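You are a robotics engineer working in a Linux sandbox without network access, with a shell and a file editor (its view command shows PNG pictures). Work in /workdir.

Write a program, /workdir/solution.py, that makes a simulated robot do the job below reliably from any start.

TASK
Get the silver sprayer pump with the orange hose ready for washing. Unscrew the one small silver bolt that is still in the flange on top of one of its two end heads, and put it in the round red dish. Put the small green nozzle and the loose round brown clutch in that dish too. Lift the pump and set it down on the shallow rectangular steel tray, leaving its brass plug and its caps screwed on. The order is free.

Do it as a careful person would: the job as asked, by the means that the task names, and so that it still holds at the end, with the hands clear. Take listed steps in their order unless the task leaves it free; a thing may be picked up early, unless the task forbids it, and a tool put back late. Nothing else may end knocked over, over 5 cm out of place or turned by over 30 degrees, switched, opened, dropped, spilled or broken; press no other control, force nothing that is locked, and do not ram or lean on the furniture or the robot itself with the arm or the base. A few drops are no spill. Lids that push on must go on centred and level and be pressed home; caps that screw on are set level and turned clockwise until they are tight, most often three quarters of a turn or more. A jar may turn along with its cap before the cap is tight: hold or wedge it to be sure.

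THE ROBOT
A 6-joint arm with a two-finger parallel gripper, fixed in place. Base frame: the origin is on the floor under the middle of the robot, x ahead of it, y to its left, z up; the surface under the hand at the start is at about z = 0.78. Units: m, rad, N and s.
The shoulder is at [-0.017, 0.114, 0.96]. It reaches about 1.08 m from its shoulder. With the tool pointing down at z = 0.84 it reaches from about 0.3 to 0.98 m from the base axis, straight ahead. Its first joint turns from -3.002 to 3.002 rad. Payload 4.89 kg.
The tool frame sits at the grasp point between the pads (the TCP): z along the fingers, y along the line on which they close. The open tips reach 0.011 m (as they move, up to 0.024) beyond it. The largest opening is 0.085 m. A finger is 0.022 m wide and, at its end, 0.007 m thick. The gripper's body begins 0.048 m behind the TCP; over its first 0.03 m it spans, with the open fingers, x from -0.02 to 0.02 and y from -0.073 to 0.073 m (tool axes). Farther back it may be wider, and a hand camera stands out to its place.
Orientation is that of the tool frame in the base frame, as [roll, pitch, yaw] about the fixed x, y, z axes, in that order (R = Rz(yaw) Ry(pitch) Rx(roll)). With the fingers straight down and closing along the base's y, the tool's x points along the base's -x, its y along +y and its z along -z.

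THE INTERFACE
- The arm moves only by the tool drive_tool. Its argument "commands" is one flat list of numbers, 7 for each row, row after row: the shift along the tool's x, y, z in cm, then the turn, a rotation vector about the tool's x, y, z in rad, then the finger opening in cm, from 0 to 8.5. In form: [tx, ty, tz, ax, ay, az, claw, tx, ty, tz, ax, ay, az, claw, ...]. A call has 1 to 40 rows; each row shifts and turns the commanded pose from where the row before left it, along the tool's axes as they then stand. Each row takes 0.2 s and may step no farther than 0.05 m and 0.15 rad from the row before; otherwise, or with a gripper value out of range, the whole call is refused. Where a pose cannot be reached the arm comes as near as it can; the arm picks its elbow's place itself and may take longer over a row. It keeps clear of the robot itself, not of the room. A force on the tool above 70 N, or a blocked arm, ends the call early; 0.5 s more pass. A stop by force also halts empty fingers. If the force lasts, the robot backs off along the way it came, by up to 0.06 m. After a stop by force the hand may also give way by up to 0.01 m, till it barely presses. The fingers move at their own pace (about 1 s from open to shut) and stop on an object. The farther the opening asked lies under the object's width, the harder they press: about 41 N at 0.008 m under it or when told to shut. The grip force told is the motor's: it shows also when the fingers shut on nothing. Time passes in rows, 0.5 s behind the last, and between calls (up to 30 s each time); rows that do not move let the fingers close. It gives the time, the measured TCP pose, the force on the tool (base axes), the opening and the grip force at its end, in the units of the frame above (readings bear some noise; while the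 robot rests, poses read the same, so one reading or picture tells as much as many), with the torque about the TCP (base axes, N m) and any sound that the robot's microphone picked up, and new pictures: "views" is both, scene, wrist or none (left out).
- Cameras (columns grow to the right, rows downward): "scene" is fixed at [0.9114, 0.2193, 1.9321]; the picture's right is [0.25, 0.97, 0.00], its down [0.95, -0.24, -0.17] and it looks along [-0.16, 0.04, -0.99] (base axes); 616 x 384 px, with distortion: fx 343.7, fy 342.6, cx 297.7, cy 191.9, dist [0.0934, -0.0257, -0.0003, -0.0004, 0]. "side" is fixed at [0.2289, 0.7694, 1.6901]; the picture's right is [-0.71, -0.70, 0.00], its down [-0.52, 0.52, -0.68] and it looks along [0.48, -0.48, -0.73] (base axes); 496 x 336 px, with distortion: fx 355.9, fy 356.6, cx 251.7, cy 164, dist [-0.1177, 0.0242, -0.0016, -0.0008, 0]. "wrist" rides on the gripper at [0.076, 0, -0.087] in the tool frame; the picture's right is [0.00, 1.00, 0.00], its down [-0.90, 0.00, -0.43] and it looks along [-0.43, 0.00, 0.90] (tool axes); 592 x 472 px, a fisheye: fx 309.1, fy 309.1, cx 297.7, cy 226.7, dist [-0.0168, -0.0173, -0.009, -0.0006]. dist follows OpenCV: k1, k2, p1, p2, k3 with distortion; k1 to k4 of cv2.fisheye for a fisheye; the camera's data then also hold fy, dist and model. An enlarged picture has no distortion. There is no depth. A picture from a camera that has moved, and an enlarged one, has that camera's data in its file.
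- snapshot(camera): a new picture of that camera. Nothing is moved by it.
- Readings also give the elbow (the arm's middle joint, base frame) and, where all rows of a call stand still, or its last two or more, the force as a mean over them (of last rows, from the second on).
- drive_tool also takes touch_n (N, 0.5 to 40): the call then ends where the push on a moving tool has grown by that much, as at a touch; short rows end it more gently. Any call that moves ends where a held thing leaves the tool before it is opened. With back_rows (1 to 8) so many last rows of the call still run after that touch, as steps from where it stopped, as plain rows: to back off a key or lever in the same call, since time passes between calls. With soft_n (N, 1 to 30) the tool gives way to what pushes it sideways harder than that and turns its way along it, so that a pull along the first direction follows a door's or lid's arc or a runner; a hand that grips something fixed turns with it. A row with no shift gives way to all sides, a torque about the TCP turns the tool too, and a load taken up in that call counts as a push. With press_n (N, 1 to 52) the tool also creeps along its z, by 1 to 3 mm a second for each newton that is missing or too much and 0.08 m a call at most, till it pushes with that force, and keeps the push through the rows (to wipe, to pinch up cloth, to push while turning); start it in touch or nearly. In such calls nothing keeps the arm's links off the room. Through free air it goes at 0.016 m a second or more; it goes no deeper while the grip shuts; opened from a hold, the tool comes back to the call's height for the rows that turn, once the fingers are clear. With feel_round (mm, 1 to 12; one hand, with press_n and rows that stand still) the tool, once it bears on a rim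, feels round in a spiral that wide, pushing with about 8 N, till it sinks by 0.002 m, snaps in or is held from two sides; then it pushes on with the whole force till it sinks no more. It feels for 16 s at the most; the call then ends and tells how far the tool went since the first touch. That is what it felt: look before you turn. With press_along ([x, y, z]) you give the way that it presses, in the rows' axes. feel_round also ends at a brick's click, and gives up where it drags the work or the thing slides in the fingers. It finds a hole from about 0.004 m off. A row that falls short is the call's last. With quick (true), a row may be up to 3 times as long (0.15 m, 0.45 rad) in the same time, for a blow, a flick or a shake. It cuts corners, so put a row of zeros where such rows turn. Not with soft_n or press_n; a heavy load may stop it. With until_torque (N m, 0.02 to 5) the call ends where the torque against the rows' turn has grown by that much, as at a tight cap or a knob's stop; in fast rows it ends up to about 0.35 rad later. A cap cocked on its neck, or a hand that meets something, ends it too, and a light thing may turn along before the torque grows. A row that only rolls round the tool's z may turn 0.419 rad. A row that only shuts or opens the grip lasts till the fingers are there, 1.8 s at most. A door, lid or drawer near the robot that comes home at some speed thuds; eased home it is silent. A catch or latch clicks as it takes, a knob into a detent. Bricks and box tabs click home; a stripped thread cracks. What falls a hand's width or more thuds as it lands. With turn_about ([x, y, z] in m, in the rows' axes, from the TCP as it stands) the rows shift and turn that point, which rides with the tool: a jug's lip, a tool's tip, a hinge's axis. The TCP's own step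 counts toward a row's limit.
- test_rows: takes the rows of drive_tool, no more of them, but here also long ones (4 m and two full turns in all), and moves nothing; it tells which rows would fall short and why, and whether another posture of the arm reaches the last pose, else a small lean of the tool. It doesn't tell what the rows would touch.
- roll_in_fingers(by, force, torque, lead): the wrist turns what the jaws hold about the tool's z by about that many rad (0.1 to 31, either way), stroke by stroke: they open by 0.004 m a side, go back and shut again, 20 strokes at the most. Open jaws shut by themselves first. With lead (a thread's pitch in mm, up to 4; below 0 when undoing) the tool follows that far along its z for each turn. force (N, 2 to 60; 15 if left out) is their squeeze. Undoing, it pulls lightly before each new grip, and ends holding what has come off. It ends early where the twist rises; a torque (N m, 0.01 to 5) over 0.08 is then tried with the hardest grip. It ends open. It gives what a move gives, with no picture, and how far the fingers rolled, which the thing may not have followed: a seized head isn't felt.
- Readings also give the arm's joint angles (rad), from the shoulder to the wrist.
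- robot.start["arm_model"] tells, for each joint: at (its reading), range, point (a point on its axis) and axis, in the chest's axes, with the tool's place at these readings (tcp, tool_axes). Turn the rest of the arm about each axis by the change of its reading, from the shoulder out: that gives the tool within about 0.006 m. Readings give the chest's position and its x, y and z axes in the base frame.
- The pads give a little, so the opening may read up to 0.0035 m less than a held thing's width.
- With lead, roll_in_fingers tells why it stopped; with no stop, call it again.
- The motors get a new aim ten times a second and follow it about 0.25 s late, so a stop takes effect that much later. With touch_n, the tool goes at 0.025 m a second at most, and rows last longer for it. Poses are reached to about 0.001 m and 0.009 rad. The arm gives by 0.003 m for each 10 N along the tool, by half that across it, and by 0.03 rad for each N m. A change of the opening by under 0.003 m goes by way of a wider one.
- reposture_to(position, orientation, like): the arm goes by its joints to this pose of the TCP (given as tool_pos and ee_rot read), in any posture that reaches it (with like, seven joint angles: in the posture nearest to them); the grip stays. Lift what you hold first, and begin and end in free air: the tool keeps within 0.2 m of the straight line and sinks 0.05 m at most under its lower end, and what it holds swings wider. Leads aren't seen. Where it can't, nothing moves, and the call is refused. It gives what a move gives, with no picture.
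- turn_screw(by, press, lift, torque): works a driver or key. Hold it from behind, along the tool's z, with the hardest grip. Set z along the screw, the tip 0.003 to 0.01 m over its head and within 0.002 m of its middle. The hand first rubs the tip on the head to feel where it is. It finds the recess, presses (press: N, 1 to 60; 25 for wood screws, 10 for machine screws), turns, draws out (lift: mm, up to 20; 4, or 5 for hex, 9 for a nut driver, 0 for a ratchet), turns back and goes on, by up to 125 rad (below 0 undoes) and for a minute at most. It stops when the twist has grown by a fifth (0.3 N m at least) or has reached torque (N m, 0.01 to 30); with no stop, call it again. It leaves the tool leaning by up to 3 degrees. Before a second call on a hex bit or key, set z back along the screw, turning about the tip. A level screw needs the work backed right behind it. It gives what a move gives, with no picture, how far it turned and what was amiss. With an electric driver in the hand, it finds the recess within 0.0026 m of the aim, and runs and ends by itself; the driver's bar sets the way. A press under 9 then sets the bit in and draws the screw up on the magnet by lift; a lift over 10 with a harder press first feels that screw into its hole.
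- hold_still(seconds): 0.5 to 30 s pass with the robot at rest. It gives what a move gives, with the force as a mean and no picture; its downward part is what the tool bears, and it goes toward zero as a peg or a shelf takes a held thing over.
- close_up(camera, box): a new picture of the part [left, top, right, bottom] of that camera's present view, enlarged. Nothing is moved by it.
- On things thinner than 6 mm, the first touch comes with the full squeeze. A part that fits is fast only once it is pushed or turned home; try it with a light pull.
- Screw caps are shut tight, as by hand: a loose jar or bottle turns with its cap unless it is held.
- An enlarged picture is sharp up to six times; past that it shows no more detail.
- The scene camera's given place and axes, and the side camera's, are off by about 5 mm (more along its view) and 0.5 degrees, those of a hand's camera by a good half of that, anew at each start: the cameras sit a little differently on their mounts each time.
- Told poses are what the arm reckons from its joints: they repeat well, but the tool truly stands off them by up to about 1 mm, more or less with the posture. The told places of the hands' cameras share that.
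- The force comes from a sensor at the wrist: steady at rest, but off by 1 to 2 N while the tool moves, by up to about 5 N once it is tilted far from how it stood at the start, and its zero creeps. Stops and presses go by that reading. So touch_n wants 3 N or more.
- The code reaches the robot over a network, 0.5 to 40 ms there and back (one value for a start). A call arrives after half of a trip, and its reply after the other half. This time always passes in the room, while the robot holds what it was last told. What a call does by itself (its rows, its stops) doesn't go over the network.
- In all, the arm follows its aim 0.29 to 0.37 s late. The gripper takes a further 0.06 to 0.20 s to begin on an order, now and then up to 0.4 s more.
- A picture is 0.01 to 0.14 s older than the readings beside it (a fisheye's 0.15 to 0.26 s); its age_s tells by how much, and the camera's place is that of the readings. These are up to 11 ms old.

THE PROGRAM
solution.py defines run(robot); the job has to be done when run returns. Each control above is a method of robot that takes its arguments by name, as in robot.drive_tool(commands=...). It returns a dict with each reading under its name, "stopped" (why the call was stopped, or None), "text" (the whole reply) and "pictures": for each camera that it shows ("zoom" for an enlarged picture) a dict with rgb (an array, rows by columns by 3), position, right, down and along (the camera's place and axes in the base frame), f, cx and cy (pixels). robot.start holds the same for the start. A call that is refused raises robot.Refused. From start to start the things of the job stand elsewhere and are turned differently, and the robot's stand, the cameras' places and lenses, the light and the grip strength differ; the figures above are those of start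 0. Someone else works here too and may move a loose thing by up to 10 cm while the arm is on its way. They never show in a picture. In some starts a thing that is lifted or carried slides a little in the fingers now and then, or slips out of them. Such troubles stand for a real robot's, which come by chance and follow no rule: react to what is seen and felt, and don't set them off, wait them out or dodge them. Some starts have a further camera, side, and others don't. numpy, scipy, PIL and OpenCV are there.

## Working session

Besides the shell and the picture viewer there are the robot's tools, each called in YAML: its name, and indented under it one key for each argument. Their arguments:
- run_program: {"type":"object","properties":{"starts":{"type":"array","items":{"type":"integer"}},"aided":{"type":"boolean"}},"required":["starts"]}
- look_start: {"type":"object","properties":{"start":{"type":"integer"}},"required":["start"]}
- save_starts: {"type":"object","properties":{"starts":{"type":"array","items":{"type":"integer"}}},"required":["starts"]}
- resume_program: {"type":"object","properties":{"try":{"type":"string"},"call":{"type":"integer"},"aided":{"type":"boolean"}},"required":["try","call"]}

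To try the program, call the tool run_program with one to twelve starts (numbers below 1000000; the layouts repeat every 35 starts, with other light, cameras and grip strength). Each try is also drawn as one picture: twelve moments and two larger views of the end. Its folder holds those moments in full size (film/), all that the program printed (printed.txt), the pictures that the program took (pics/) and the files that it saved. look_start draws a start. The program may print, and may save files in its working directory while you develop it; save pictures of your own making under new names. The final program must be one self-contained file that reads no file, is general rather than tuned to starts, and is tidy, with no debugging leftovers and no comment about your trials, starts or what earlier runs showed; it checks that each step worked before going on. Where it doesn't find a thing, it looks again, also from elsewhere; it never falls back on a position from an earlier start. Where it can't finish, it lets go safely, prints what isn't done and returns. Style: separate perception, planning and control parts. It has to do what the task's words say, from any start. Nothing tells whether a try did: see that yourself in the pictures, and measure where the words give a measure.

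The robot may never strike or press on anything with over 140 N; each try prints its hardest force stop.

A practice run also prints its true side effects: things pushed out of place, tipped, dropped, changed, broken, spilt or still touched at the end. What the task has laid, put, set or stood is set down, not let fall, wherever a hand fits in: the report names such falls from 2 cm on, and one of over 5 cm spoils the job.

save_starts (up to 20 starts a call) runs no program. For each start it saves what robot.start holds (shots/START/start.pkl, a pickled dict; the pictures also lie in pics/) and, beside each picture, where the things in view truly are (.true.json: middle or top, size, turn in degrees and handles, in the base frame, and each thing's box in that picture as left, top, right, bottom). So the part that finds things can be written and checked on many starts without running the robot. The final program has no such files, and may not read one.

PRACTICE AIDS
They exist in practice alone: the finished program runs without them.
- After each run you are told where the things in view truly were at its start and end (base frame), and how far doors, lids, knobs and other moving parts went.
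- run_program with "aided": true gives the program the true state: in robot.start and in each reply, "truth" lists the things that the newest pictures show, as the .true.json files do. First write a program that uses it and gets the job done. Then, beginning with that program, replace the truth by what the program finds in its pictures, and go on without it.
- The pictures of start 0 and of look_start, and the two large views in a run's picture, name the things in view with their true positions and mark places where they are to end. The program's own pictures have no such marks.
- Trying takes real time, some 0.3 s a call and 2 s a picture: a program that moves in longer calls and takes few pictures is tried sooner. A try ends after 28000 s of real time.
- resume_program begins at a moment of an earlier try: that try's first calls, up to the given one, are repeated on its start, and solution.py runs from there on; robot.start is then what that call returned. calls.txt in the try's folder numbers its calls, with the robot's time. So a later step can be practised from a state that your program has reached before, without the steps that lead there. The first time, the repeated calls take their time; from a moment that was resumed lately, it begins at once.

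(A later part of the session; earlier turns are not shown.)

```bash
cd /workdir; cat src/p1_geometry.py src/p2_perception.py
```

```text
"""Get the sprayer pump ready for washing.

The loose clutch, the green nozzle and the bolt from the pump's flange go into the red dish,
then the pump is set down in the steel tray. Units are m, rad, N and s, in the base frame.
"""
from contextlib import suppress
from dataclasses import dataclass, replace
from functools import cached_property

import cv2
import numpy as np
from scipy.optimize import least_squares
from scipy.spatial.transform import Rotation

MM = 0.001
BENCH = 0.78
UP = np.array([0.0, 0.0, 1.0])


class Trouble(Exception):
    """A step did not go as planned."""


class Slipped(Trouble):
    def __init__(self):
        super().__init__("what the fingers held has slipped out")


# ======================================================================================
# Geometry
# ======================================================================================

def heading(angle):
    """The level unit vector at this angle from the base's x axis."""
    return np.array([np.cos(angle), np.sin(angle), 0.0])


def bearing(vector):
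    return float(np.arctan2(vector[1], vector[0]))


def wrap(angle, period=2 * np.pi):
    return (angle + period / 2) % period - period / 2


def apart(a, b):
    """The level distance between points."""
    return np.linalg.norm(np.asarray(a)[..., :2] - np.asarray(b)[..., :2], axis=-1)


def at_height(point, z):
    return np.array([point[0], point[1], z])


def turned(points, angle):
    return np.asarray(points, float) @ Rotation.from_euler("z", angle).as_matrix().T


@dataclass(frozen=True)
class Pose:
    """A pose of the tool. At yaw 0 the camera is on the robot's side and the fingers close
    along y; a positive lean tips the fingers away from the camera's side."""
    pos: np.ndarray
    yaw: float = 0.0
    lean: float = 0.0

    @property
    def rotation(self):
        return Rotation.from_euler("ZY", [self.yaw, np.pi - self.lean]).as_matrix()

    def point(self, in_tool):
        return self.pos + np.asarray(in_tool, float) @ self.rotation.T

    def moved(self, shift):
        return replace(self, pos=self.pos + shift)

    def at(self, z):
        return replace(self, pos=at_height(self.pos, z))

    def toward(self, other, part):
        return Pose(self.pos + part * (other.pos - self.pos),
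                    self.yaw + part * (other.yaw - self.yaw),
                    self.lean + part * (other.lean - self.lean))

    @staticmethod
    def placing(in_tool, point, yaw, lean=0.0):
        """The pose that brings a point riding with the tool to a point in the room."""
        return Pose(point - Pose(np.zeros(3), yaw, lean).point(in_tool), yaw, lean)


@dataclass(frozen=True)
class Place:
    """Where a thing is: its origin, its turn about the vertical, and how well it matched."""
    pos: np.ndarray
    angle: float = 0.0
    score: float = 0.0

    def point(self, own):
        return self.pos + turned(own, self.angle)

    def own(self, point):
        return turned(np.asarray(point) - self.pos, -self.angle)

    def at(self, z):
        return replace(self, pos=at_height(self.pos, z))

    def carrying(self, pose, other, period=2 * np.pi):
        """Where a pose that rides with the thing comes to when the thing is at another place."""
        other = replace(other, angle=self.angle + wrap(other.angle - self.angle, period))
        return replace(pose, pos=other.point(self.own(pose.pos)), yaw=pose.yaw + other.angle - self.angle)

    def carried(self, start, end):
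        """Where the thing comes to when an upright hand takes it from one pose to another."""
        turn = end.yaw - start.yaw
        return replace(self, pos=end.pos + turned(self.pos - start.pos, turn), angle=self.angle + turn)


# ======================================================================================
# Perception
# ======================================================================================

class View:
    """A picture together with its camera."""

    def __init__(self, picture, shift=(0, 0, 0), twist=(0, 0, 0), balance=None):
        self.rgb = np.ascontiguousarray(picture["rgb"])
        self.position = np.array(picture["position"]) + shift
        self.axes = Rotation.from_rotvec(twist).apply([picture[axis] for axis in ("right", "down", "along")])
        self.focal = np.array([picture["f"], picture.get("fy") or picture["f"]])
        self.centre = np.array([picture["cx"], picture["cy"]])
        self.fisheye = picture.get("model") == "fisheye"
        self.radial = list(picture.get("dist", ()))[:4 if self.fisheye else 2]
        if balance is None:
            colours = self.rgb[::4, ::4].reshape(-1, 3).astype(np.float32)
            grey = np.median(colours[(colours.max(1) > 60) & (colours.max(1) < 250)], axis=0)
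            balance = grey.mean() / grey
        self.balance = balance

    def project(self, points):
        """The pixels of points; those far outside the lens's field get (-1000, -1000)."""
        local = (np.asarray(points) - self.position) @ self.axes.T
        off_axis = np.linalg.norm(local[..., :2], axis=-1, keepdims=True) + 1e-9
        angle = np.arctan2(off_axis, local[..., 2:])
        spread = angle if self.fisheye else np.tan(np.minimum(angle, 1.0))
        spread = spread * np.polyval([*self.radial[::-1], 1.0], spread ** 2)
        pixels = self.centre + self.focal * local[..., :2] / off_axis * spread
        return np.where(angle < 1.0, pixels, -1000.0)

    def grain(self, point):
        """The size of one pixel at a point."""
        return np.linalg.norm(point - self.position) / self.focal[0]

    def passes(self, target, point):
        """How far from a point, on its level, the line of sight to a target passes."""
        sight = target - self.position
        return apart(self.position + sight * (point[2] - self.position[2]) / sight[2], point)


class Plan:
    """What a view shows, redrawn as a square plan of one level. Cell [i, j] lies i steps
    along x and j steps along y from the corner."""

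    def __init__(self, view, centre, cells, step, blur=0.0):
        offsets = step * np.arange(-cells, cells + 1)
        self.points = centre + np.stack(np.meshgrid(offsets, offsets, 0.0, indexing="ij"), -1)[:, :, 0]
        pixels = view.project(self.points).astype(np.float32)
        self.seen = np.all((pixels >= 1) & (pixels <= np.array(view.rgb.shape[1::-1]) - 2), axis=-1)
        grain = view.grain(centre)
        source = cv2.GaussianBlur(view.rgb, (0, 0), max(0.3, 0.35 * step / grain))
        self.rgb = cv2.remap(source, pixels, None, cv2.INTER_LINEAR, borderMode=cv2.BORDER_REPLICATE)
        self.rgb = (self.rgb * view.balance).astype(np.float32)
        self.blur = max(0.7, 0.6 * grain / step, blur / step)
        self.step = step
        self.layers = {}

    def layer(self, name):
        """How strongly each cell shows a colour (by name) or an edge (by its direction's number)."""
        if name not in self.layers:
            self.layers[name] = np.where(self.seen, self.work_out(name), 0).astype(np.float32)
        return self.layers[name]

    def share(self, name, points):
        """The mean of a layer at these points."""
        cells = np.rint((np.asarray(points) - self.points[0, 0])[:, :2] / self.step).astype(int)
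        return float(self.layer(name)[tuple(np.clip(cells, 0, len(self.points) - 1).T)].mean())

    def work_out(self, name):
        if name == "busy":
            return ramp(np.abs(self.edges), 0.3, 0.7)
        if not isinstance(name, str):
            twice = 2 * np.pi * name / DIRECTIONS
            return np.cos(twice) * self.edges.real + np.sin(twice) * self.edges.imag
        red, green, blue = np.moveaxis(self.rgb + 8, -1, 0)
        if name == "red":
            return ramp(1 - green / red, 0.3, 0.5) * ramp((green - blue) / (red - np.minimum(blue, red - 1)), 0.3, 0.15)
        if name == "orange":
            return ramp(1 - blue / red, 0.3, 0.5) * ramp((green - blue) / (red - np.minimum(blue, red - 1)), 0.15, 0.3)
        if name == "green":
            return ramp(1 - red / green, 0.2, 0.45) * ramp(1 - blue / green, 0.1, 0.25)
        if name == "warm":
            return ramp(1 - blue / red, 0.03, 0.2)
        shade = np.log(red + green + blue)
        span, full = {"light": (8 * MM, 0.4), "ridge": (2 * MM, 0.12)}[name]
        return np.clip((shade - cv2.GaussianBlur(shade, (0, 0), span / self.step)) / full, -1, 1)

    @cached_property
    def edges(self):
        """Edges as complex numbers: twice their direction, with a strength of up to one."""
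        shade = cv2.GaussianBlur(np.log(self.rgb + 20), (0, 0), self.blur)
        slope = (np.gradient(shade, axis=0) + 1j * np.gradient(shade, axis=1)) * 3 * self.blur
        energy = np.mean(np.abs(slope) ** 2, axis=-1).astype(np.float32)
        size = 2 * int(round(1.5 * self.blur)) + 1
        return np.mean(slope ** 2, axis=-1) / (cv2.dilate(energy, np.ones((size, size))) + 0.1 ** 2)


def ramp(value, zero, one):
    return np.clip((value - zero) / (one - zero), 0, 1)


DIRECTIONS = 16


@dataclass(frozen=True)
class Stroke:
    """Points of a thing, all at one height, where a layer should be high (or, with a
    negative weight, low). Edge points also have the direction across their edge."""
    layer: str
    points: np.ndarray
    across: np.ndarray
    weight: float


def line(layer, height, corners, count, weight=1.0):
    """Points spread evenly along a line through corners; lengths are in mm."""
    corners = np.array(corners, float) @ [1, 1j]
    sides = np.diff(corners)
    ends = np.concatenate([[0], np.cumsum(np.abs(sides))])
    stations = (np.arange(count) + 0.5) / count * ends[-1]
    points = np.interp(stations, ends, corners)
    across = np.angle(sides[np.searchsorted(ends, stations) - 1]) + np.pi / 2
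    return Stroke(layer, MM * np.column_stack([points.real, points.imag, np.full(count, height)]), across, weight)


def ring(layer, height, centre, radius, count, weight=1.0, arc=(0, 360)):
    angles = np.radians(np.linspace(*arc, 2 * count + 1))[1::2]
    points = np.array(centre) + radius * np.column_stack([np.cos(angles), np.sin(angles)])
    return Stroke(layer, MM * np.column_stack([points, np.full(count, height)]), angles, weight)


def box(left, right, low, high):
    return [(left, low), (right, low), (right, high), (left, high), (left, low)]


@dataclass(frozen=True)
class Shape:
    """What a thing looks like from above. It is matched on grids from coarse to fine, at each of
    some heights above a guess, and counts as found with a score of at least sure."""
    name: str
    strokes: list
    coarse: float
    fine: float
    period: float = 2 * np.pi
    sure: float = 0.5
    heights: tuple = (0.0,)

    @cached_property
    def radius(self):
        return max(apart(stroke.points, (0, 0)).max() for stroke in self.strokes)

    @cached_property
    def middle(self):
        points = np.vstack([stroke.points for stroke in self.strokes])
        return (points.min(axis=0) + points.max(axis=0)) / 2


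def match(view, shape, guess, reach, swing, step, count=1):
    """The best places for a shape within reach and swing of a guess, on a grid of this step."""
    cells, margin = int(np.ceil(reach / step)), int(shape.radius / step) + 2
    plans = {z: Plan(view, guess.pos + z * UP, cells + margin, step, 1.5 * shape.fine)
             for z in {stroke.points[0, 2] for stroke in shape.strokes}}
    swing = min(swing, shape.period / 2)
    angles = guess.angle + np.linspace(-swing, swing, 2 * int(np.ceil(swing * shape.radius / step / 1.5)) + 1)
    size = 2 * cells + 1
    best, best_angle = np.full((size, size), -np.inf, np.float32), np.zeros((size, size))
    for angle in angles:
        total = np.zeros((size, size), np.float32)
        for stroke in shape.strokes:
            plan = plans[stroke.points[0, 2]]
            corners = margin + np.rint(turned(stroke.points, angle)[:, :2] / step).astype(int)
            directions = np.rint((stroke.across + angle) / np.pi * DIRECTIONS).astype(int) % DIRECTIONS
            part = np.zeros_like(total)
            for (i, j), direction in zip(corners.tolist(), directions.tolist()):
                part += plan.layer(direction if stroke.layer == "edge" else stroke.layer)[i:i + size, j:j + size]
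            total += part * np.float32(stroke.weight / len(corners))
        best_angle[total > best] = angle
        best = np.maximum(best, total)
    best /= sum(stroke.weight for stroke in shape.strokes if stroke.weight > 0)
    places = []
    for _ in range(count):
        i, j = np.unravel_index(np.argmax(best), best.shape)
        places.append(Place(guess.pos + step * np.array([i - cells, j - cells, 0]), best_angle[i, j], float(best[i, j])))
        best[max(0, i - margin):i + margin, max(0, j - margin):j + margin] = -np.inf
    return places


def refine(view, shape, place):
    """Sharpens a coarse match. The score is that of the first finer grid."""
    step, scores = shape.coarse, []
    while step > shape.fine:
        reach, step = (1.5 if scores else 2.5) * step, max(step / 2.5, shape.fine)
        place, = match(view, shape, place, reach, reach / shape.radius, step)
        scores.append(place.score)
    return replace(place, score=scores[0])


def locate(view, shape, guess, reach, swing=np.pi):
    """The best match near a guess, however poor."""
    places = match(view, shape, guess, reach, swing, shape.coarse, count=2)
    return max((refine(view, shape, place) for place in places if place.score > 0.6 * places[0].score or place is places[0]),
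               key=lambda place: place.score)


def candidates(view, shape):
    """Likely places of a thing anywhere in an overview, best first."""
    middle = view.position + view.axes[2] * (BENCH - view.position[2]) / view.axes[2, 2]
    middle = at_height((middle + view.position) / 2, BENCH)
    if view.grain(middle) > shape.coarse:
        return []
    places = match(view, shape, Place(middle), min(0.65, 0.8 * (view.position[2] - BENCH)), np.pi, shape.coarse, 3)
    places = sorted((refine(view, shape, place) for place in places), key=lambda place: -place.score)
    return [place for place in places if place.score > 0.7 * shape.sure]


def fit_mount(sightings, pump, mount):
    """The hand camera's shift and twist on its mount, and the pump's place, that best explain
    where the pump's ports were seen. A sighting is (tool axes, view, place seen, port)."""
    def misses(values):
        place = Place(pump.pos + (*values[:2], 0), pump.angle + values[2])
        errors = [(mount + values[3:]) / np.repeat([2.5 * MM, 0.005], 3)]
        for axes, view, seen, port in sightings:
            ray = Rotation.from_rotvec(axes @ values[6:]).apply(seen.pos + PORT_HEIGHT * UP - view.position)
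            eye, target = view.position + axes @ values[3:6], place.point(port) + PORT_HEIGHT * UP
            errors.append((eye + ray * (target[2] - eye[2]) / ray[2] - target)[:2] / (0.2 * MM))
        return np.concatenate(errors)

    values = least_squares(misses, np.zeros(9), x_scale=1 * MM).x
    return mount + values[3:], Place(pump.pos + (*values[:2], 0), pump.angle + values[2], pump.score)


def difference(before, after, slack, discount=0.0):
    """How far each cell of a plan differs from all within slack cells in an earlier one, whatever
    the exposure. With a discount, changes count for less where there was much to be seen."""
    was, now = np.log(before.rgb + 20), np.log(after.rgb + 20)
    now -= np.median(now - was, axis=(0, 1))
    near = np.ones((2 * slack + 1,) * 2)
    low, high = cv2.erode(was, near), cv2.dilate(was, near)
    beyond = np.maximum(now - high, low - now).max(axis=-1) - discount * (high - low).max(axis=-1)
    return cv2.GaussianBlur((beyond * (before.seen & after.seen)).clip(0), (0, 0), 2.5)


def area_changed(before, after):
    """The area in which two plans of the dish's floor differ."""
    inside = apart(after.points, after.points.mean(axis=(0, 1))) < 66 * MM
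    return np.sum(difference(before, after, 1)[inside] > 0.25) * after.step ** 2


def newcomers(before, after, centre):
    """The middles of small patches that differ between two views from one pose, clearest first."""
    old, new = (Plan(view, centre + 5 * MM * UP, 200, 1 * MM) for view in (before, after))
    change = difference(old, new, 3, 0.3) * (apart(new.points, centre) < 0.2)
    count, labels = cv2.connectedComponents((change > 0.08).astype(np.uint8))
    patches = sorted((labels == label for label in range(1, count)), key=lambda patch: -change[patch].max())
    return [at_height(np.average(new.points[patch], axis=0, weights=change[patch]), BENCH)
            for patch in patches if 10 < patch.sum() < 900]
```

```bash
cd /workdir; cat src/p2_shapes.py src/p2_scout.py
```

```text
# What the things look like from above, in mm; heights count from the bench.

def both_ways(*strokes):
    """The strokes and their copies turned by half a turn."""
    return [*strokes, *(replace(stroke, points=turned(stroke.points, np.pi), across=stroke.across + np.pi)
                        for stroke in strokes)]


def hexagon(across_flats):
    angles = np.radians(np.arange(30, 391, 60))
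    return across_flats / np.sqrt(3) * np.column_stack([np.cos(angles), np.sin(angles)])


PORT_HEIGHT, BOLT_TOP, HOLE_SPACING = 80 * MM, 81.7 * MM, 20.7 * MM

PORT = Shape("port", [
    ring("edge", 77.4, (0, 0), 10.4, 48, 2),
    ring("edge", 83.7, (0, 0), 5.8, 32),
    ring("edge", 83.7, (0, 0), 3.4, 24),
], coarse=0.6 * MM, fine=0.1 * MM, period=0.0, sure=0.35)

HEX_HEAD = Shape("bolt head", [line("edge", 81.6, hexagon(9.7), 60)],
                 coarse=0.25 * MM, fine=0.1 * MM, period=np.pi / 3)

EMPTY_HOLE = Shape("empty hole", [ring("edge", 77.1, (0, 0), 2.8, 24)],
                   coarse=0.25 * MM, fine=0.1 * MM, period=0.0)

CLUTCH = Shape("clutch", both_ways(
    ring("edge", 11, (0, 0), 25, 16, 1.5, arc=(33, 153)),
    ring("edge", 11, (16, 0), 3.6, 10),
    line("edge", 11, [(20, 11.5), (13, 11.3), (5, 9), (-4, 9), (-7, 7), (-9, 2), (-9, -2), (-12, -6), (-16, -7.2)], 16, 1.5),
    ring("light", 11, (0, 0), 20, 8, 1.5, arc=(50, 140)),
    line("light", 11, [(-18, -9), (-10, -7.5), (-7, -4), (-6, 5)], 6, -1),
    ring("light", 11, (16, 0), 1, 2, -0.5),
    ring("busy", 11, (0, 0), 19, 8, -1.5, arc=(45, 150)),
), coarse=2 * MM, fine=0.4 * MM, period=np.pi, sure=0.62)

NOZZLE = Shape("nozzle", [
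    line("green", 6, [(-7, 0), (7, 0)], 8),
    line("green", 6, [(2, -2.5), (7, -2.5), (7, 2.5), (2, 2.5)], 8),
    line("green", 6, box(-13, 13, -8, 8), 24, -3),
    line("edge", 6, [(0, -3), (-9, -3), (-9, 3), (0, 3)], 12, 0.5),
    line("edge", 6, [(0, -4.6), (9, -4.6), (9, 4.6), (0, 4.6)], 12, 0.5),
], coarse=2 * MM, fine=0.3 * MM)

DISH_RIM = 28 * MM
DISH = Shape("dish", [
    ring("red", 28, (0, 0), 76, 48, 2),
    ring("red", 28, (0, 0), 95, 48, -2),
    ring("red", 12, (0, 0), 52, 32),
    ring("edge", 28, (0, 0), 80, 64, 2),
    ring("edge", 28, (0, 0), 75.5, 48),
    ring("edge", 12, (0, 0), 60.5, 48),
], coarse=4 * MM, fine=1 * MM, period=0.0, sure=0.45)

TRAY_RIM = Shape("tray", both_ways(
    line("edge", 22, [(-86, 67), (86, 67)], 40, 1.4),
    line("edge", 22, [(94, -59), (94, 59)], 28),
    line("edge", 2, [(-80, 61), (80, 61), (88, 53), (88, -53)], 40, 0.8),
    line("ridge", 22, [(-86, 67), (86, 67), (94, 59), (94, -59), (86, -67)], 70, 2.5),
), coarse=4 * MM, fine=0.5 * MM, period=np.pi, sure=0.26)

TRAY = replace(TRAY_RIM, sure=0.36, strokes=[
    *TRAY_RIM.strokes, line("busy", 2, [*box(-65, 65, -38, 38), (-30, 0), (65, 0)], 40, -14)])

# The pump's x points away from its clutch drum; its origin is midway between the two ports.
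PORTS = MM * np.array([[0, -121.1, 0], [0, 121.1, 0]])
PUMP = Shape("pump", [
    line("edge", 77, [(10, -33.7), (-37, -33.7), (-37, 33.7), (10, 33.7)], 24, 2),
    line("edge", 80, box(-27, -3, -24.7, 24.7), 24),
    line("edge", 80, [(-43, -63), (-52.5, -63), (-75.5, -36), (-75.5, 22), (-68, 43.5), (-43, 43.5)], 30, 2),
    line("edge", 84, box(-64, -52.5, -20.5, 15.5), 20),
    line("edge", 90, [(-125.5, -40), (-125.5, 40)], 12),
    line("edge", 90, [(-116.5, -40), (-116.5, 40)], 12),
    line("edge", 77, [(27, -32), (27, 32)], 10, 0.5),
    line("edge", 90, hexagon(22) + (17, 0), 18, 0.5),
    ring("edge", 77, (0, -121.1), 10.4, 14),
    ring("edge", 77, (0, 121.1), 10.4, 14),
    line("orange", 40, [(-71, -98), (-56, -110), (-36, -117)], 10),
    ring("orange", 50, (-99, -80), 7, 8, 0.5),
    ring("warm", 90, (17, 0), 6, 6, 0.5),
], coarse=4 * MM, fine=0.6 * MM, sure=0.35)

# Once it has been handled, the pump may stand on something. Its size in a picture tells how high.
HANDLED_PUMP = replace(PUMP, heights=tuple(MM * np.arange(-4, 25, 4)))

# The spanner's origin is the middle of its open jaw, which faces along x.
SPANNER = Shape("10 mm spanner", [
    ring("edge", 6, (0, 0), 11.2, 18, 2, arc=(45, 315)),
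    line("edge", 6, [(9, 5.3), (-2, 5.3), (-4.3, 0), (-2, -5.3), (9, -5.3)], 12, 2),
    line("edge", 4, [(-13, 3.9), (-100, 3.9)], 16),
    line("edge", 4, [(-13, -3.9), (-100, -3.9)], 16),
    ring("light", 6, (0, 0), 8, 8, 2, arc=(60, 300)),
    line("light", 6, [(0, 0), (10, 0)], 4, -1),
    ring("light", 6, (0, 0), 15, 8, -1, arc=(-130, 130)),
], coarse=2 * MM, fine=0.3 * MM, sure=0.66)

# A bolt that has fallen may lie or stand any way up, so it is only a small lump on plain ground.
FALLEN_BOLT = Shape("bolt", [
    ring("busy", 5, (0, 0), 2.5, 8),
    ring("busy", 5, (0, 0), 5.5, 16, 2),
    ring("busy", 5, (0, 0), 12, 24, -1.5),
], coarse=1 * MM, fine=0.5 * MM, period=0.0, sure=0.2)


class Scout:
    """Takes pictures, finds things in them and remembers where it saw them last."""

    def __init__(self, robot, arm):
        self.robot, self.arm = robot, arm
        self.balance = View(robot.start["pictures"]["wrist"]).balance
        self.mount = np.zeros(6)
        self.known = {}
        self.album = []

    def hand_view(self, picture):
        return View(picture, self.arm.axes @ self.mount[:3], self.arm.axes @ self.mount[3:], self.balance)

    def look(self):
        return self.hand_view(self.robot.snapshot(camera="wrist")["pictures"]["wrist"])

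    def enlarge(self, view, point, radius):
        """The surroundings of a point in the present view, enlarged if that is worth while."""
        half, size = max(49, radius / view.grain(point)), np.array(view.rgb.shape[1::-1])
        if half > 0.35 * size.min():
            return view
        middle = np.clip(view.project(point), half, size - half)
        corners = [int(value) for value in (*(middle - half), *(middle + half))]
        return self.hand_view(self.robot.close_up(camera="wrist", box=corners)["pictures"]["zoom"])

    def measure(self, view, shape, guess, reach=8 * MM, swing=0.3):
        """The exact place of a thing that should be close to a guess."""
        radius = shape.radius - apart(shape.middle, (0, 0)) + reach + 10 * MM
        close = self.enlarge(view, guess.point(shape.middle), radius)
        return max((locate(close, shape, guess.at(guess.pos[2] + height), reach, swing) for height in shape.heights),
                   key=lambda place: place.score)

    def inspect(self, shape, guess, turn):
        """Looks from above for a thing that may have been moved a little way from a guess."""
        for _ in range(3):
            self.arm.travel(viewpoint(guess.point(shape.middle), turn))
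            view = self.look()
            place = locate(view, shape, guess, SHOVE)
            if apart(place.pos, guess.pos) < 0.05 or place.score < 0.6 * shape.sure:
                break
            guess = place
        return view, self.measure(view, shape, place)

    def guesses(self, shape):
        """Places to look at, each with the turn of the hand to look from."""
        if shape.name in self.known:
            yield from ((self.known[shape.name], turn) for turn in (0.0, 2.3, -2.3))
        for pose in SURVEY:
            overview = View(self.robot.snapshot(camera="scene")["pictures"]["scene"])
            yield from ((guess, 0.0) for guess in candidates(overview, shape)[:1])
            self.arm.travel(pose)
            yield from ((guess, 0.0) for guess in candidates(self.look(), shape))

    def find(self, shape):
        """A view of a thing from above, and its place."""
        for guess, turn in self.guesses(shape):
            view, place = self.inspect(shape, guess.at(BENCH), turn)
            if place.score >= shape.sure:
                self.known[shape.name] = place
                return view, place
        raise Trouble(f"the {shape.name} is nowhere to be seen")

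    def memorise(self, start, end):
        """Takes pictures along a way, against which anything that falls there will show up."""
        self.album = []
        for part, turn in ((0, 0.0), (0.5, 0.0), (1, 0.0), (1, 2.3), (0.5, 2.3), (0, 2.3)):
            spot = at_height(start + part * (end - start), BENCH)
            self.arm.travel(viewpoint(spot, turn), WIDEST)
            self.album.append((spot, turn, self.look()))

    def find_fallen(self, shape, elsewhere):
        """A view and the place of a small thing that is new since then, away from some spheres."""
        last = self.known[shape.name]
        if last.score >= shape.sure:
            self.arm.travel(viewpoint(last.pos), WIDEST)
            view = self.look()
            place = self.measure(view, shape, last, 5 * MM)
            if place.score >= shape.sure:
                return view, place
        lost = last.pos
        for spot, turn, before in sorted(self.album, key=lambda entry: apart(entry[0], lost) + 0.03 * entry[1]):
            self.arm.travel(viewpoint(spot, turn), WIDEST)
            view = self.look()
            for guess in newcomers(before, view, spot)[:4]:
                if apart(guess, lost) < 0.25 and all(view.passes(guess, centre) > radius for centre, radius in elsewhere):
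                    place = self.measure(view, shape, Place(guess), 5 * MM)
                    if place.score >= shape.sure:
                        self.known[shape.name] = place
                        return view, place
        raise Trouble(f"the {shape.name} is nowhere to be seen")

    def dish(self):
        """The dish's place and a plan of its floor."""
        view, dish = self.find(DISH)
        return dish, Plan(view, dish.pos + 6 * MM * UP, 80, 1 * MM)

    def sight_port(self, view, pump, port):
        close = self.enlarge(view, pump.point(port) + PORT_HEIGHT * UP, 35 * MM)
        seen = locate(close, PORT, Place(pump.point(port)), 10 * MM)
        if seen.score < PORT.sure:
            raise Trouble("a port of the pump is not where it was expected")
        return self.arm.axes, close, seen, port

    def study_flanges(self):
        """The pump's place and that of its bolt, whose x points away from the port beside it and
        whose score is below zero if all four holes look empty.
        Seeing that port from opposite sides also tells how the camera sits on its mount."""
        pump = self.find(PUMP)[1]
        self.arm.travel(viewpoint(pump.pos + PORT_HEIGHT * UP, pump.angle - bearing(pump.pos - SHOULDER)))
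        view = self.look()
        sightings, holes = [self.sight_port(view, pump, port) for port in PORTS], []
        for _, close, seen, port in sightings:
            for side in (1, -1):
                hole = Place(seen.pos + side * HOLE_SPACING * heading(pump.angle))
                filled = locate(close, HEX_HEAD, hole, 4 * MM).score - locate(close, EMPTY_HOLE, hole, 2 * MM).score
                holes.append((filled, side, port))
        filled, side, port = max(holes, key=lambda hole: hole[0])
        for turn in (np.pi / 2, -np.pi / 2):
            spot = at_height(pump.point(port), BENCH + 0.16)
            self.arm.travel(Pose(spot, natural(pump.angle + turn, spot)), WIDEST)
            sightings.append(self.sight_port(self.look(), pump, port))
        self.mount, pump = fit_mount(sightings, pump, self.mount)
        self.known[PUMP.name] = pump
        bolt = Place(pump.point(port + (side * HOLE_SPACING, 0, 0)), pump.angle + np.arccos(side), filled)
        return pump, replace(bolt, angle=natural(bolt.angle, bolt.pos))

    def flats(self, bolt):
        """The direction in which one flat of the bolt's head faces, as seen from here."""
        return self.measure(self.look(), HEX_HEAD, bolt, 2 * MM, np.pi).angle

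    def look_at_flats(self, bolt):
        self.arm.travel(Pose(bolt.pos + 0.15 * UP, natural(bolt.angle - np.pi / 2, bolt.pos)), 0.05)
        return self.flats(bolt)
```

```bash
cd /workdir; cat src/p3_planning.py src/p4_control.py; cat dev/trace.py
```

```text
# ======================================================================================
# Planning
# ======================================================================================

SHOULDER = np.array([0.06, 0.0, 0.96])
CAMERA = np.array([0.076, 0.0, -0.087])
WIDEST = 0.085
FINGER_HALF_WIDTH = 11 * MM
TRAVEL = BENCH + 0.22       # the empty hand passes over everything on the bench at this height
OVER_PUMP = BENCH + 0.105   # the same for the underside of what it holds, and the pump
OVER_RIMS = BENCH + 0.043   # ... and the dish, the tray and loose tools
OVER_SCREWS = BENCH + 0.0175
SHOVE = 0.13                # a thing is sought this far round the place where it was

SURVEY = [Pose(np.array([x, y, BENCH + 0.34]), yaw, lean) for x, y, yaw, lean in (
    (0.6, 0.3, 0.0, 0.1), (0.85, 0.1, 0.0, 0.25), (0.55, -0.1, -0.3, 0.1),
    (0.72, 0.5, 0.6, 0.25), (0.42, 0.5, 0.9, 0.0), (0.42, 0.15, 0.0, 0.0))]


@dataclass(frozen=True)
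class Part:
    """How a thing is taken. A grip is the hand's yaw to it, how far ahead of the thing's origin
    the fingers close, and a cost. The fingertips come down on something at the height of floor,
    or up to leeway above that. Laid in the dish, the thing changes at least a patch of its picture."""
    shape: Shape
    grips: list
    opening: float
    width: float
    held: tuple
    radius: float
    patch: float = 0.0
    floor: float = 0.0
    leeway: float = 8 * MM
    weight: float = 0.0

    def fits(self, width):
        return self.held[0] <= width <= self.held[1]


def all_round(skew, *offsets):
    """Grips from every side; skew is what a radian away from square across the thing costs."""
    return [(turn, ahead, skew * abs(wrap(turn, np.pi)) + abs(ahead) / (7 * MM))
            for turn in np.radians(range(0, 360, 10)) for ahead in (0.0, *offsets)]


LOOSE_CLUTCH = Part(CLUTCH, all_round(0.3), opening=0.066, width=0.05, held=(0.04, 0.056),
                    radius=26 * MM, patch=1200 * MM ** 2)
LOOSE_NOZZLE = Part(NOZZLE, all_round(1.5, -7 * MM, 7 * MM), opening=0.026, width=0.009, held=(0.004, 0.021),
                    radius=9 * MM, patch=60 * MM ** 2)
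LOOSE_BOLT = Part(FALLEN_BOLT, all_round(0.0, -7 * MM, 7 * MM), opening=0.028, width=0.01, held=(0.003, 0.02),
                  radius=9 * MM, patch=12 * MM ** 2)
LOOSE_SPANNER = Part(SPANNER, [(np.pi, 0.058, 0.0), (np.pi, 0.048, 0.3), (np.pi, 0.038, 0.6)],
                     opening=0.024, width=0.008, held=(0.005, 0.011), radius=11 * MM, leeway=4 * MM)
WHOLE_PUMP = Part(PUMP, [(0.0, -0.023, 0.0), (np.pi, 0.023, 3.0)],
                  opening=WIDEST, width=0.079, held=(0.074, 0.082), radius=0.15,
                  floor=65 * MM, leeway=25 * MM, weight=22.0)

# Upright columns that enclose the pump: x, y, radius, height.
PUMP_COLUMNS = MM * np.array([
    (0, 0, 55, 91), (-57, 20, 28, 85), (-57, -38, 28, 85), (-105, 25, 26, 90), (-105, -25, 26, 90),
    (0, 70, 30, 80), (0, -70, 30, 80), (0, 122, 32, 85), (0, -122, 32, 85), (-40, 88, 18, 65),
    (-40, -88, 18, 65), (-45, -114, 12, 48), (-70, -100, 12, 48), (-97, -82, 15, 52)])
NOTHING = np.zeros((0, 4))


def pump_columns(pump):
    columns = PUMP_COLUMNS.copy()
    columns[:, :2] = pump.point(columns[:, :3] * (1, 1, 0))[:, :2]
    columns[:, 3] += pump.pos[2]
    return columns


def dish_column(dish):
    return np.array([[*dish.pos[:2], 81 * MM, BENCH + DISH_RIM]])


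def clearance(points, columns):
    """The smallest gap between points and columns, sideways or above."""
    sideways = apart(points[:, None], columns) - columns[:, 2]
    return np.maximum(sideways, points[:, None, 2] - columns[:, 3]).min(initial=1.0)


def fingertip(opening):
    """How far the fingertips reach beyond the grasp point."""
    return np.interp(opening, MM * np.array([15, 30, 40, 50, 60, 70, 85]),
                     MM * np.array([24.4, 23.5, 22.5, 20.9, 18.7, 16.1, 10.8]))


def hand_points(pose, opening):
    """Points on the underside of the fingers, their links, the gripper's body and the camera."""
    half, tip = opening / 2, fingertip(opening)
    corners = [(11 * MM, half, tip), (11 * MM, half + 8 * MM, tip), (14 * MM, half + 16 * MM, tip - 0.035),
               (20 * MM, max(half + 0.031, 0.05), -0.045), (38 * MM, 0.045, -0.078), (38 * MM, 0.0, -0.078)]
    points = [(x * sx, y * sy, z) for x, y, z in corners for sx in (-1, 0, 1) for sy in (-1, 1)]
    points += [CAMERA + (x, y, 0.015) for x in (-0.02, 0.02) for y in (-0.025, 0, 0.025)]
    return pose.point(points)


def natural(yaw, point):
    """The same yaw, counted so that the last joint stays within its range at this point."""
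    middle = bearing(point - SHOULDER) - 0.2
    return middle + wrap(yaw - middle)


def forearm_end(pose):
    """Where the forearm meets the wrist."""
    along = pose.rotation[:, 2]
    wrist = pose.pos - 0.242 * along
    left = heading(bearing(wrist - SHOULDER) + np.arccos(0.134 / max(apart(wrist, SHOULDER), 0.134)))
    inward = np.cross(left, along)
    return wrist + 0.1 * inward / np.linalg.norm(inward) - 0.134 * left


def stretch(pose):
    """How far the upper arm and forearm must span together, as a share of what they safely can."""
    return np.linalg.norm(forearm_end(pose) - SHOULDER) / 0.81


def forearm_risk(pose, target):
    """From 0 to 1: how far the forearm both sinks to the height of the tall things on the
    bench and strays from the open line between the robot and its target."""
    end = forearm_end(pose)
    astray = abs((end - target) @ heading(bearing(target - SHOULDER) + np.pi / 2))
    return ramp(end[2], BENCH + 0.255, BENCH + 0.235) * ramp(astray, 0.045, 0.085)


def reachable(pose):
    return (stretch(pose) <= 1 and apart(pose.pos, SHOULDER) > 0.27
            and abs(pose.yaw - bearing(pose.pos - SHOULDER) + 0.2) < 2.9)


def pulled_in(pose):
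    """The pose, brought toward the robot as far as the arm's length demands."""
    while stretch(pose) > 1.003:
        pose = pose.moved(-2 * MM * heading(bearing(pose.pos - SHOULDER)))
    return pose


def leans(point, yaw, most):
    """Growing leans that carry the fingers away from the robot."""
    return np.copysign(np.arange(0, most, 0.025), np.cos(yaw - bearing(point - SHOULDER)))


def viewpoint(point, turn=0.0):
    """A pose from which the hand's camera sees a point from above, clear of the fingers."""
    yaw = natural(bearing(point - SHOULDER) + turn, point)
    for lean in leans(point, yaw, 0.6):
        eye = Pose(np.zeros(3), yaw, lean).point(CAMERA)
        ahead = np.tan(lean + 0.2) * (TRAVEL + eye[2] - point[2])
        pose = Pose(at_height(point - eye - ahead * heading(yaw), TRAVEL), yaw, lean)
        if stretch(pose) <= 1:
            break
    return pose


def reach_for(spot, yaw, width, tips, most=0.7):
    """The most upright pose with the fingertips round a spot and their lowest corner at a height."""
    depth, yaw = fingertip(width), natural(yaw, spot)
    for lean in leans(spot, yaw, most):
        pose = Pose.placing((0, 0, depth - 3 * MM), spot, yaw, lean)
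        pose = pose.at(tips + depth * np.cos(lean) + FINGER_HALF_WIDTH * abs(np.sin(lean)))
        if reachable(pose) and reachable(pose.moved(0.04 * UP)):
            return pose
    return None


def plan_grasp(part, place, view, columns):
    """The grip whose fingers land on the plainest ground, with the hand clear of tall things."""
    ground = Plan(view, place.pos, 130, 1 * MM)
    landing = [(x, side * y, 0) for x in np.linspace(-0.013, 0.013, 9) for side in (-1, 1)
               for y in np.linspace(part.width / 2 + 5 * MM, part.opening / 2 + 10 * MM, 6)]
    choices = []
    for turn, ahead, cost in part.grips:
        spot = place.point(ahead * heading(turn))
        pose = reach_for(spot, place.angle + turn, part.width, place.pos[2] + part.floor)
        gap = clearance(hand_points(pose, part.opening), columns) if pose else -1
        if gap > 0:
            cost += 6 * ground.share("busy", spot + turned(landing, pose.yaw)) + 3 * ramp(gap, 15 * MM, 0)
            cost += 2 * abs(pose.lean) + 8 * forearm_risk(pose, spot) + 0.1 * abs(pose.yaw - bearing(spot))
            choices.append((cost, pose))
    if not choices:
        raise Trouble(f"the hand cannot get at the {part.shape.name}")
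    return min(choices, key=lambda choice: choice[0])[1]


def plan_release(part, dish, floor, columns):
    """Where to let a part go in the dish: on bare floor if there is any, with the fingertips
    just above the screws that lie there. The forearm runs to the right of the hand, so a hand
    that has to lean does so toward the right, which keeps the forearm in line with the dish."""
    radial, room = bearing(dish.pos - SHOULDER), 56 * MM - part.radius
    grid = np.array([(x, y, 0) for x in np.linspace(-1, 1, 15) for y in np.linspace(-1, 1, 15) if x * x + y * y <= 1])
    choices = []
    for spot in dish.pos + room * grid:
        cover = 1 - floor.share("red", spot + (part.radius + 3 * MM) * grid) if floor else 0
        crowding = ramp(clearance(at_height(spot, BENCH)[None], columns) - part.radius, 6 * MM, -part.radius)
        for turn in (-0.7, -0.35):
            pose = reach_for(spot, radial + turn, part.width, OVER_SCREWS, most=0.58)
            if pose:
                squeeze = ramp(clearance(hand_points(pose, part.width + 0.01), columns), 4 * MM, -4 * MM)
                strain = 2 * max(0.0, pose.lean - 0.2) + 8 * forearm_risk(pose, dish.pos)
                choices.append((cover + 3 * crowding + squeeze + strain + 0.2 * apart(spot, dish.pos) / room, pose))
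    if not choices:
        raise Trouble("the dish is out of reach")
    return min(choices, key=lambda choice: choice[0])[1]


def plan_route(start, end, opening, hang, radius, columns):
    """Poses that carry a part from start to end as low as the things in the way allow."""
    load = [(radius * x, radius * y, hang) for x, y in ((1, 0), (-1, 0), (0, 1), (0, -1))]
    poses = [start.toward(end, part) for part in np.linspace(0, 1, int(apart(start.pos, end.pos) / 0.03) + 2)]
    blocked = [clearance(np.vstack([hand_points(pose.at(end.pos[2]), opening), pose.at(end.pos[2]).point(load)]),
                         columns) < 15 * MM for pose in poses]
    return [pose.at(OVER_PUMP + hang if any(blocked[max(0, index - 1):index + 2]) else end.pos[2])
            for index, pose in enumerate(poses)]


def drawing_out(spanner, columns):
    """The shift that gets the spanner out from under anything that overhangs it."""
    body = spanner.point([(x, 0, 0) for x in np.linspace(-0.14, 0, 15)])
    for distance in np.arange(0, 0.12, 0.01):
        if clearance(body + distance * heading(spanner.angle), columns) > 18 * MM:
            break
    return distance * heading(spanner.angle)


# The bolt's head sits a little off the middle of the pads, to keep them clear of the port.
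PIVOT = np.array([3 * MM, 0.0, 0.0])
PITCH, BOLT_LENGTH, OFF_THE_HEAD = 1 * MM, 13 * MM, 16 * MM
SIXTH = np.pi / 3


def on_bolt(bolt, turn, height):
    return Pose.placing(PIVOT, at_height(bolt.pos, height), bolt.angle + turn)


def square_on(bolt, flats, least):
    """The first turn of the hand, from the least one on, that lays the pads on two flats."""
    return least + (flats - SIXTH / 2 - bolt.angle - least) % SIXTH


def stroke(bolt, height, before, start, end):
    """Rows that open the fingers, go back from one turn to the start, and twist the head to the end."""
    def swing(first, last, opening):
        turns = np.linspace(first, last, int(np.ceil(abs(last - first) / 0.27)) + 1)
        return [(on_bolt(bolt, turn, height), opening) for turn in (*turns, last, last)]

    return swing(before, start, OFF_THE_HEAD) + swing(start, end, 0.0)


def spanner_line(pump, bolt, flats, sweep):
    """The direction in which to push the spanner's jaw onto the head, so that the handle sweeps
    beyond the pump's end, rather on the side away from the port."""
    outward = heading(pump.angle + np.pi / 2) * np.sign(pump.own(bolt.pos)[1]) + 0.27 * heading(bolt.angle)
    middle = bearing(-outward) - sweep / 2
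    return middle + wrap(flats + np.pi / 2 - middle, SIXTH)


TRAY_FLOOR = 3 * MM


def plan_setting(pump, tray):
    """Where the pump stands in the tray: its feet lengthwise on the floor, its heads over the sides."""
    angle = pump.angle + wrap(tray.angle - pump.angle, np.pi)
    return Place(at_height(tray.pos, pump.pos[2]) + 38 * MM * heading(angle), angle)


def plan_approach(pump, grasp, tray):
    """Poses that lift the pump, draw it out lengthwise from among its neighbours, and bring it
    beside the tray, where the hand's camera sees the tray past it."""
    lifted = grasp.at(BENCH + WHOLE_PUMP.floor + fingertip(WHOLE_PUMP.width) + 0.042)
    over = pump.carrying(lifted, plan_setting(pump, tray))
    sides = [over.moved(side * 0.17 * heading(over.yaw + np.pi / 2) + 0.03 * heading(over.yaw)) for side in (1, -1)]
    beside = max(sides, key=lambda pose: apart(pose.pos, SHOULDER))
    lengthwise = heading(pump.angle + np.pi / 2)
    return lifted, lifted.moved(np.clip((beside.pos - lifted.pos) @ lengthwise, -0.08, 0.08) * lengthwise), beside


# ======================================================================================
# Control
# ======================================================================================

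ROW_TIME = 0.2
HOVER = 0.06
FAST, STEADY, SLOW, GENTLE, CREEP = 0.18, 0.09, 0.025, 0.01, 0.004


class Arm:
    """Drives the tool along straight lines and keeps track of the commanded pose."""

    def __init__(self, robot):
        self.robot = robot
        self.reading = robot.start
        self.opening = min(self.width, WIDEST)
        self.take_stock()

    def take_stock(self):
        self.aim, self.aim_axes = self.pose, self.axes

    @property
    def axes(self):
        return Rotation.from_euler("xyz", self.reading["ee_rot"]).as_matrix()

    @property
    def pose(self):
        """The measured pose. The last joint tells which way round the yaw has been reached."""
        axes, joints = self.axes, self.reading["joint angles"]
        rough = joints[0] - joints[-1]
        return Pose(np.array(self.reading["tool_pos"]), rough + wrap(bearing(axes[:, 1]) - np.pi / 2 - rough),
                    wrap(np.arctan2(axes[2, 0], axes[2, 2]) - np.pi))

    @property
    def width(self):
        return self.reading["grip_width"]

    @property
    def load(self):
        """The downward force on the tool."""
        return -self.reading["wrist_force"][2]

    def drive(self, path, **options):
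        """Runs through (pose, opening) pairs, one a row. Returns whether a touch ended it."""
        pivot = options.get("turn_about", (0, 0, 0))
        for first in range(0, len(path), 40):
            commands = []
            for pose, self.opening in path[first:first + 40]:
                back = self.aim_axes.T
                commands += [*(100 * back @ (pose.point(pivot) - self.aim.point(pivot))),
                             *Rotation.from_matrix(back @ pose.rotation).as_rotvec(), 100 * self.opening]
                self.aim, self.aim_axes = pose, pose.rotation
            try:
                self.reading = self.robot.drive_tool(commands=[round(float(c), 7) for c in commands], **options)
            except self.robot.Refused as refusal:
                self.take_stock()
                raise Trouble(f"a move was refused ({refusal})")
            stopped = self.reading["stopped"]
            if not stopped and "press_n" not in options and np.linalg.norm(self.pose.pos - self.aim.pos) > 0.02:
                stopped = "it fell short"
            if stopped or "press_n" in options:
                self.take_stock()
            if stopped and "left the tool" in stopped:
                raise Slipped
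            if stopped and "touch_n" in options and "blocked" not in stopped:
                return True
            if stopped:
                raise Trouble(f"the arm was held up ({stopped})")
        return False

    def move(self, *poses, speed=FAST, spin=0.55, opening=None, settle=0, **options):
        opening = self.opening if opening is None else opening
        path, start = [], self.aim
        for end in map(pulled_in, poses):
            time = max(np.linalg.norm(end.pos - start.pos) / speed,
                       np.hypot(end.yaw - start.yaw, end.lean - start.lean) / spin)
            rows = int(np.ceil(time / ROW_TIME - 1e-6))
            path += [(pulled_in(start.toward(end, (row + 1) / rows)), opening) for row in range(rows)]
            start = end
        return self.drive(path + [(start, opening)] * (settle or not path), **options)

    def settle_on(self, pose, within=0.4 * MM):
        """Takes out what is left between the measured pose and this one."""
        pose = pulled_in(pose)
        for _ in range(2):
            twist = Rotation.from_matrix(self.axes.T @ pose.rotation).magnitude()
            if np.linalg.norm(self.pose.pos - pose.pos) > within or twist > 0.012:
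                self.take_stock()
                self.move(pose, speed=SLOW, settle=1)

    def travel(self, pose, opening=None):
        """Goes up, across above everything, and down to a pose."""
        height = max(TRAVEL, min(self.aim.pos[2], pose.pos[2]))
        over = [self.aim.at(max(height, self.aim.pos[2])), pose.at(max(height, pose.pos[2]))]
        near = apart(self.aim.pos, pose.pos) < 0.015 and abs(self.aim.yaw - pose.yaw) < 0.2
        self.move(*([] if near else over), pose, opening=opening, settle=2)
        self.settle_on(pose, within=1.5 * MM)

    def feel(self, pose, force=3.5, speed=GENTLE):
        """Moves toward a pose and stops at a touch. Returns whether there was one."""
        return self.move(pose, speed=speed, touch_n=force)

    def grip(self, opening):
        self.drive([(self.aim, opening)] * 3)


class Hand:
    """Takes things, carries them and lets them go, checking its grip as it does."""

    def __init__(self, arm, scout):
        self.arm, self.scout = arm, scout
        self.part = None

    def obstacles(self, part):
        pump = self.scout.known.get(PUMP.name)
        return pump_columns(pump) if pump and part is not WHOLE_PUMP else NOTHING

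    def take(self, part, view, place):
        """Grips a thing as low down as the fingers go. Returns where it lay."""
        arm, name = self.arm, part.shape.name
        dish = self.scout.known.get(DISH.name)
        grasp = plan_grasp(part, place, view, np.vstack([self.obstacles(part), dish_column(dish) if dish else NOTHING]))
        arm.travel(grasp.moved(HOVER * UP), part.opening)
        seen = self.scout.measure(self.scout.look(), part.shape, place)
        if seen.score < 0.7 * part.shape.sure:
            raise Trouble(f"the {name} is no longer where it was")
        closing = (fingertip(part.width) - fingertip(part.opening)) * np.cos(grasp.lean)
        ground = place.carrying(grasp, seen, np.pi).moved(-closing * UP)
        arm.move(ground.moved(HOVER * UP), speed=SLOW)
        if not arm.feel(ground.moved(6 * MM * UP), speed=SLOW):
            arm.feel(ground.moved(-4 * MM * UP), speed=1.5 * CREEP)
        if arm.pose.pos[2] > ground.pos[2] + part.leeway:
            raise Trouble(f"the fingers met something beside the {name}")
        arm.move(ground.at(arm.pose.pos[2] + closing + 0.3 * MM), speed=GENTLE, settle=1)
        arm.grip(0.0)
        if not part.fits(arm.width):
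            raise Trouble(f"the fingers have missed the {name}")
        self.part = part
        return seen

    def check(self):
        if not self.part.fits(self.arm.width):
            raise Slipped

    def carry(self, *poses, speed=STEADY):
        self.arm.move(*poses, speed=speed, settle=2)
        self.check()

    def ease(self, pose, speed=GENTLE):
        """Carries toward a pose and stops at a touch. Returns whether there was one."""
        touched = self.arm.feel(pose, 3 + self.part.weight / 2, speed)
        self.check()
        return touched

    def steer(self, *poses):
        """Carries something so heavy that it would shove aside whatever it met. A single jolt
        may come from the load itself, so only a repeated stop counts."""
        for pose in poses:
            if all(self.arm.move(pose, speed=SLOW, spin=0.25, touch_n=10) for _ in range(3)):
                raise Trouble(f"the {self.part.shape.name} has met something on its way")
        self.carry()

    def carry_across(self, end, hang):
        part, start = self.part, self.arm.aim
        route = plan_route(start, end, part.width, hang, part.radius, self.obstacles(part))
        self.carry(start.at(max(route[0].pos[2], start.pos[2])), *route)

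    def release(self):
        """Opens the fingers just enough, notes where the thing is, and draws them out."""
        arm = self.arm
        if self.part:
            self.scout.known[self.part.shape.name] = Place(arm.pose.point((0, 0, 0.02))).at(BENCH)
        self.part = None
        arm.grip(min(max(arm.width + 8 * MM, arm.opening), WIDEST))
        arm.move(arm.aim.moved(0.03 * UP), speed=SLOW)

    def let_go(self):
        """After trouble: sets down whatever is still held, and goes up."""
        arm = self.arm
        with suppress(Trouble):
            if self.part and self.part.fits(arm.width):
                self.ease(arm.aim.at(BENCH), SLOW)
        with suppress(Trouble):
            self.release()
        with suppress(Trouble):
            arm.move(arm.aim.at(max(TRAVEL, arm.aim.pos[2])))


# ---- dev trace ----
import pickle, time, traceback
np.set_printoptions(precision=1, suppress=True, linewidth=220)
_LOG = open("log.txt", "w"); _DEPTH = [0]; _ARM = []; _VIEWS = []
def _f(x):
    if isinstance(x, Place): return "P(%.1f %.1f %.1f a%.1f s%.2f)" % (*(x.pos * 1000), np.degrees(x.angle), x.score)
    if isinstance(x, Pose): return "T(%.1f %.1f %.1f y%.1f l%.1f)" % (*(x.pos * 1000), np.degrees(x.yaw), np.degrees(x.lean))
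    if isinstance(x, Shape): return x.name
    if isinstance(x, Part): return x.shape.name
    if isinstance(x, View): return "V%s" % getattr(x, "n", "")
    if isinstance(x, (tuple, list)): return "[" + " ".join(_f(y) for y in x[:6]) + "]"
    if isinstance(x, (float, np.floating)): return "%.4g" % x
    if isinstance(x, np.ndarray): return str(x * 1000) if x.size < 7 else "arr"
    if isinstance(x, (int, str, bool, np.bool_)) or x is None: return str(x)
    return ""
def _log(*a):
    _LOG.write("%6.1f %s%s\n" % (_ARM[0].reading["t"] if _ARM else 0, " " * _DEPTH[0], " ".join(map(str, a)))); _LOG.flush()
def _wrap(owner, name, enter=False):
    fn = getattr(owner, name) if owner else globals()[name]
    def w(*a, **k):
        if enter: _log(">", name, *map(_f, a))
        _DEPTH[0] += 1; t = time.process_time()
        try: r = fn(*a, **k)
        except Exception as e:
            _DEPTH[0] -= 1; _log("!", name, repr(e)[:200]); raise
        _DEPTH[0] -= 1
        if not enter or r is not None: _log(name, *([] if enter else map(_f, a)), "->", _f(r), "(%.1fs)" % (time.process_time() - t) if time.process_time() - t > 2 and not enter else "")
        return r
    setattr(owner, name, w) if owner else globals().__setitem__(name, w)
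for _n in "newcomers locate candidates fit_mount area_changed plan_grasp plan_release".split(): _wrap(None, _n)
for _n in "find find_fallen memorise study_flanges".split(): _wrap(Scout, _n, True)
for _n in [n for n in vars(Job) if not n.startswith("_") and n not in ("attempt", "has_arrived")]: _wrap(Job, _n, True)
for _n in "take release let_go".split(): _wrap(Hand, _n, True)
_hv = Scout.hand_view
def _hand_view(self, picture):
    v = _hv(self, picture); v.n = len(_VIEWS)
    _VIEWS.append(dict(picture={k: x for k, x in picture.items() if k != "rgb"}, shift=self.arm.axes @ self.mount[:3], twist=self.arm.axes @ self.mount[3:], balance=self.balance, pose=(self.arm.pose.pos, self.arm.pose.yaw, self.arm.pose.lean), t=self.arm.reading["t"], width=self.arm.width))
    cv2.imwrite("V%03d.jpg" % v.n, v.rgb[..., ::-1], [cv2.IMWRITE_JPEG_QUALITY, 97]); pickle.dump(_VIEWS, open("views.pkl", "wb"))
    return v
Scout.hand_view = _hand_view
class _Robot:
    def __init__(self, robot):
        self.r, self.Refused, self.n = robot, robot.Refused, 0
        self.start = dict(robot.start)
        if "wrist" not in (self.start.get("pictures") or {}): self.start["pictures"] = robot.snapshot(camera="wrist")["pictures"]
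    def __getattr__(self, name):
        def call(**k):
            r = getattr(self.r, name)(**k); self.n += 1
            if name == "drive_tool":
                extra = " | ".join(r["text"].split("chest axes")[-1].split("\n")[1:]).split("hardest press")[0][:160]
                _log(". #%d rows %d %s -> %s F%s Mz %.2f w%.1f %s" % (self.n, len(k["commands"]) // 7, ",".join(x[:5] for x in k if x != "commands"), np.array(r["tool_pos"]) * 1000, np.array(r["wrist_force"]), r["moment"][2], r["grip_width"] * 1000, (r["stopped"] or "")[:90] or extra))
            return r
        return call
_ai = Arm.__init__
def _arm_init(self, robot): _ai(self, robot); _ARM[:] = [self]
Arm.__init__ = _arm_init
_run = run
def run(robot):
    try: _run(_Robot(robot))
    except Exception: _log(traceback.format_exc()); raise
```

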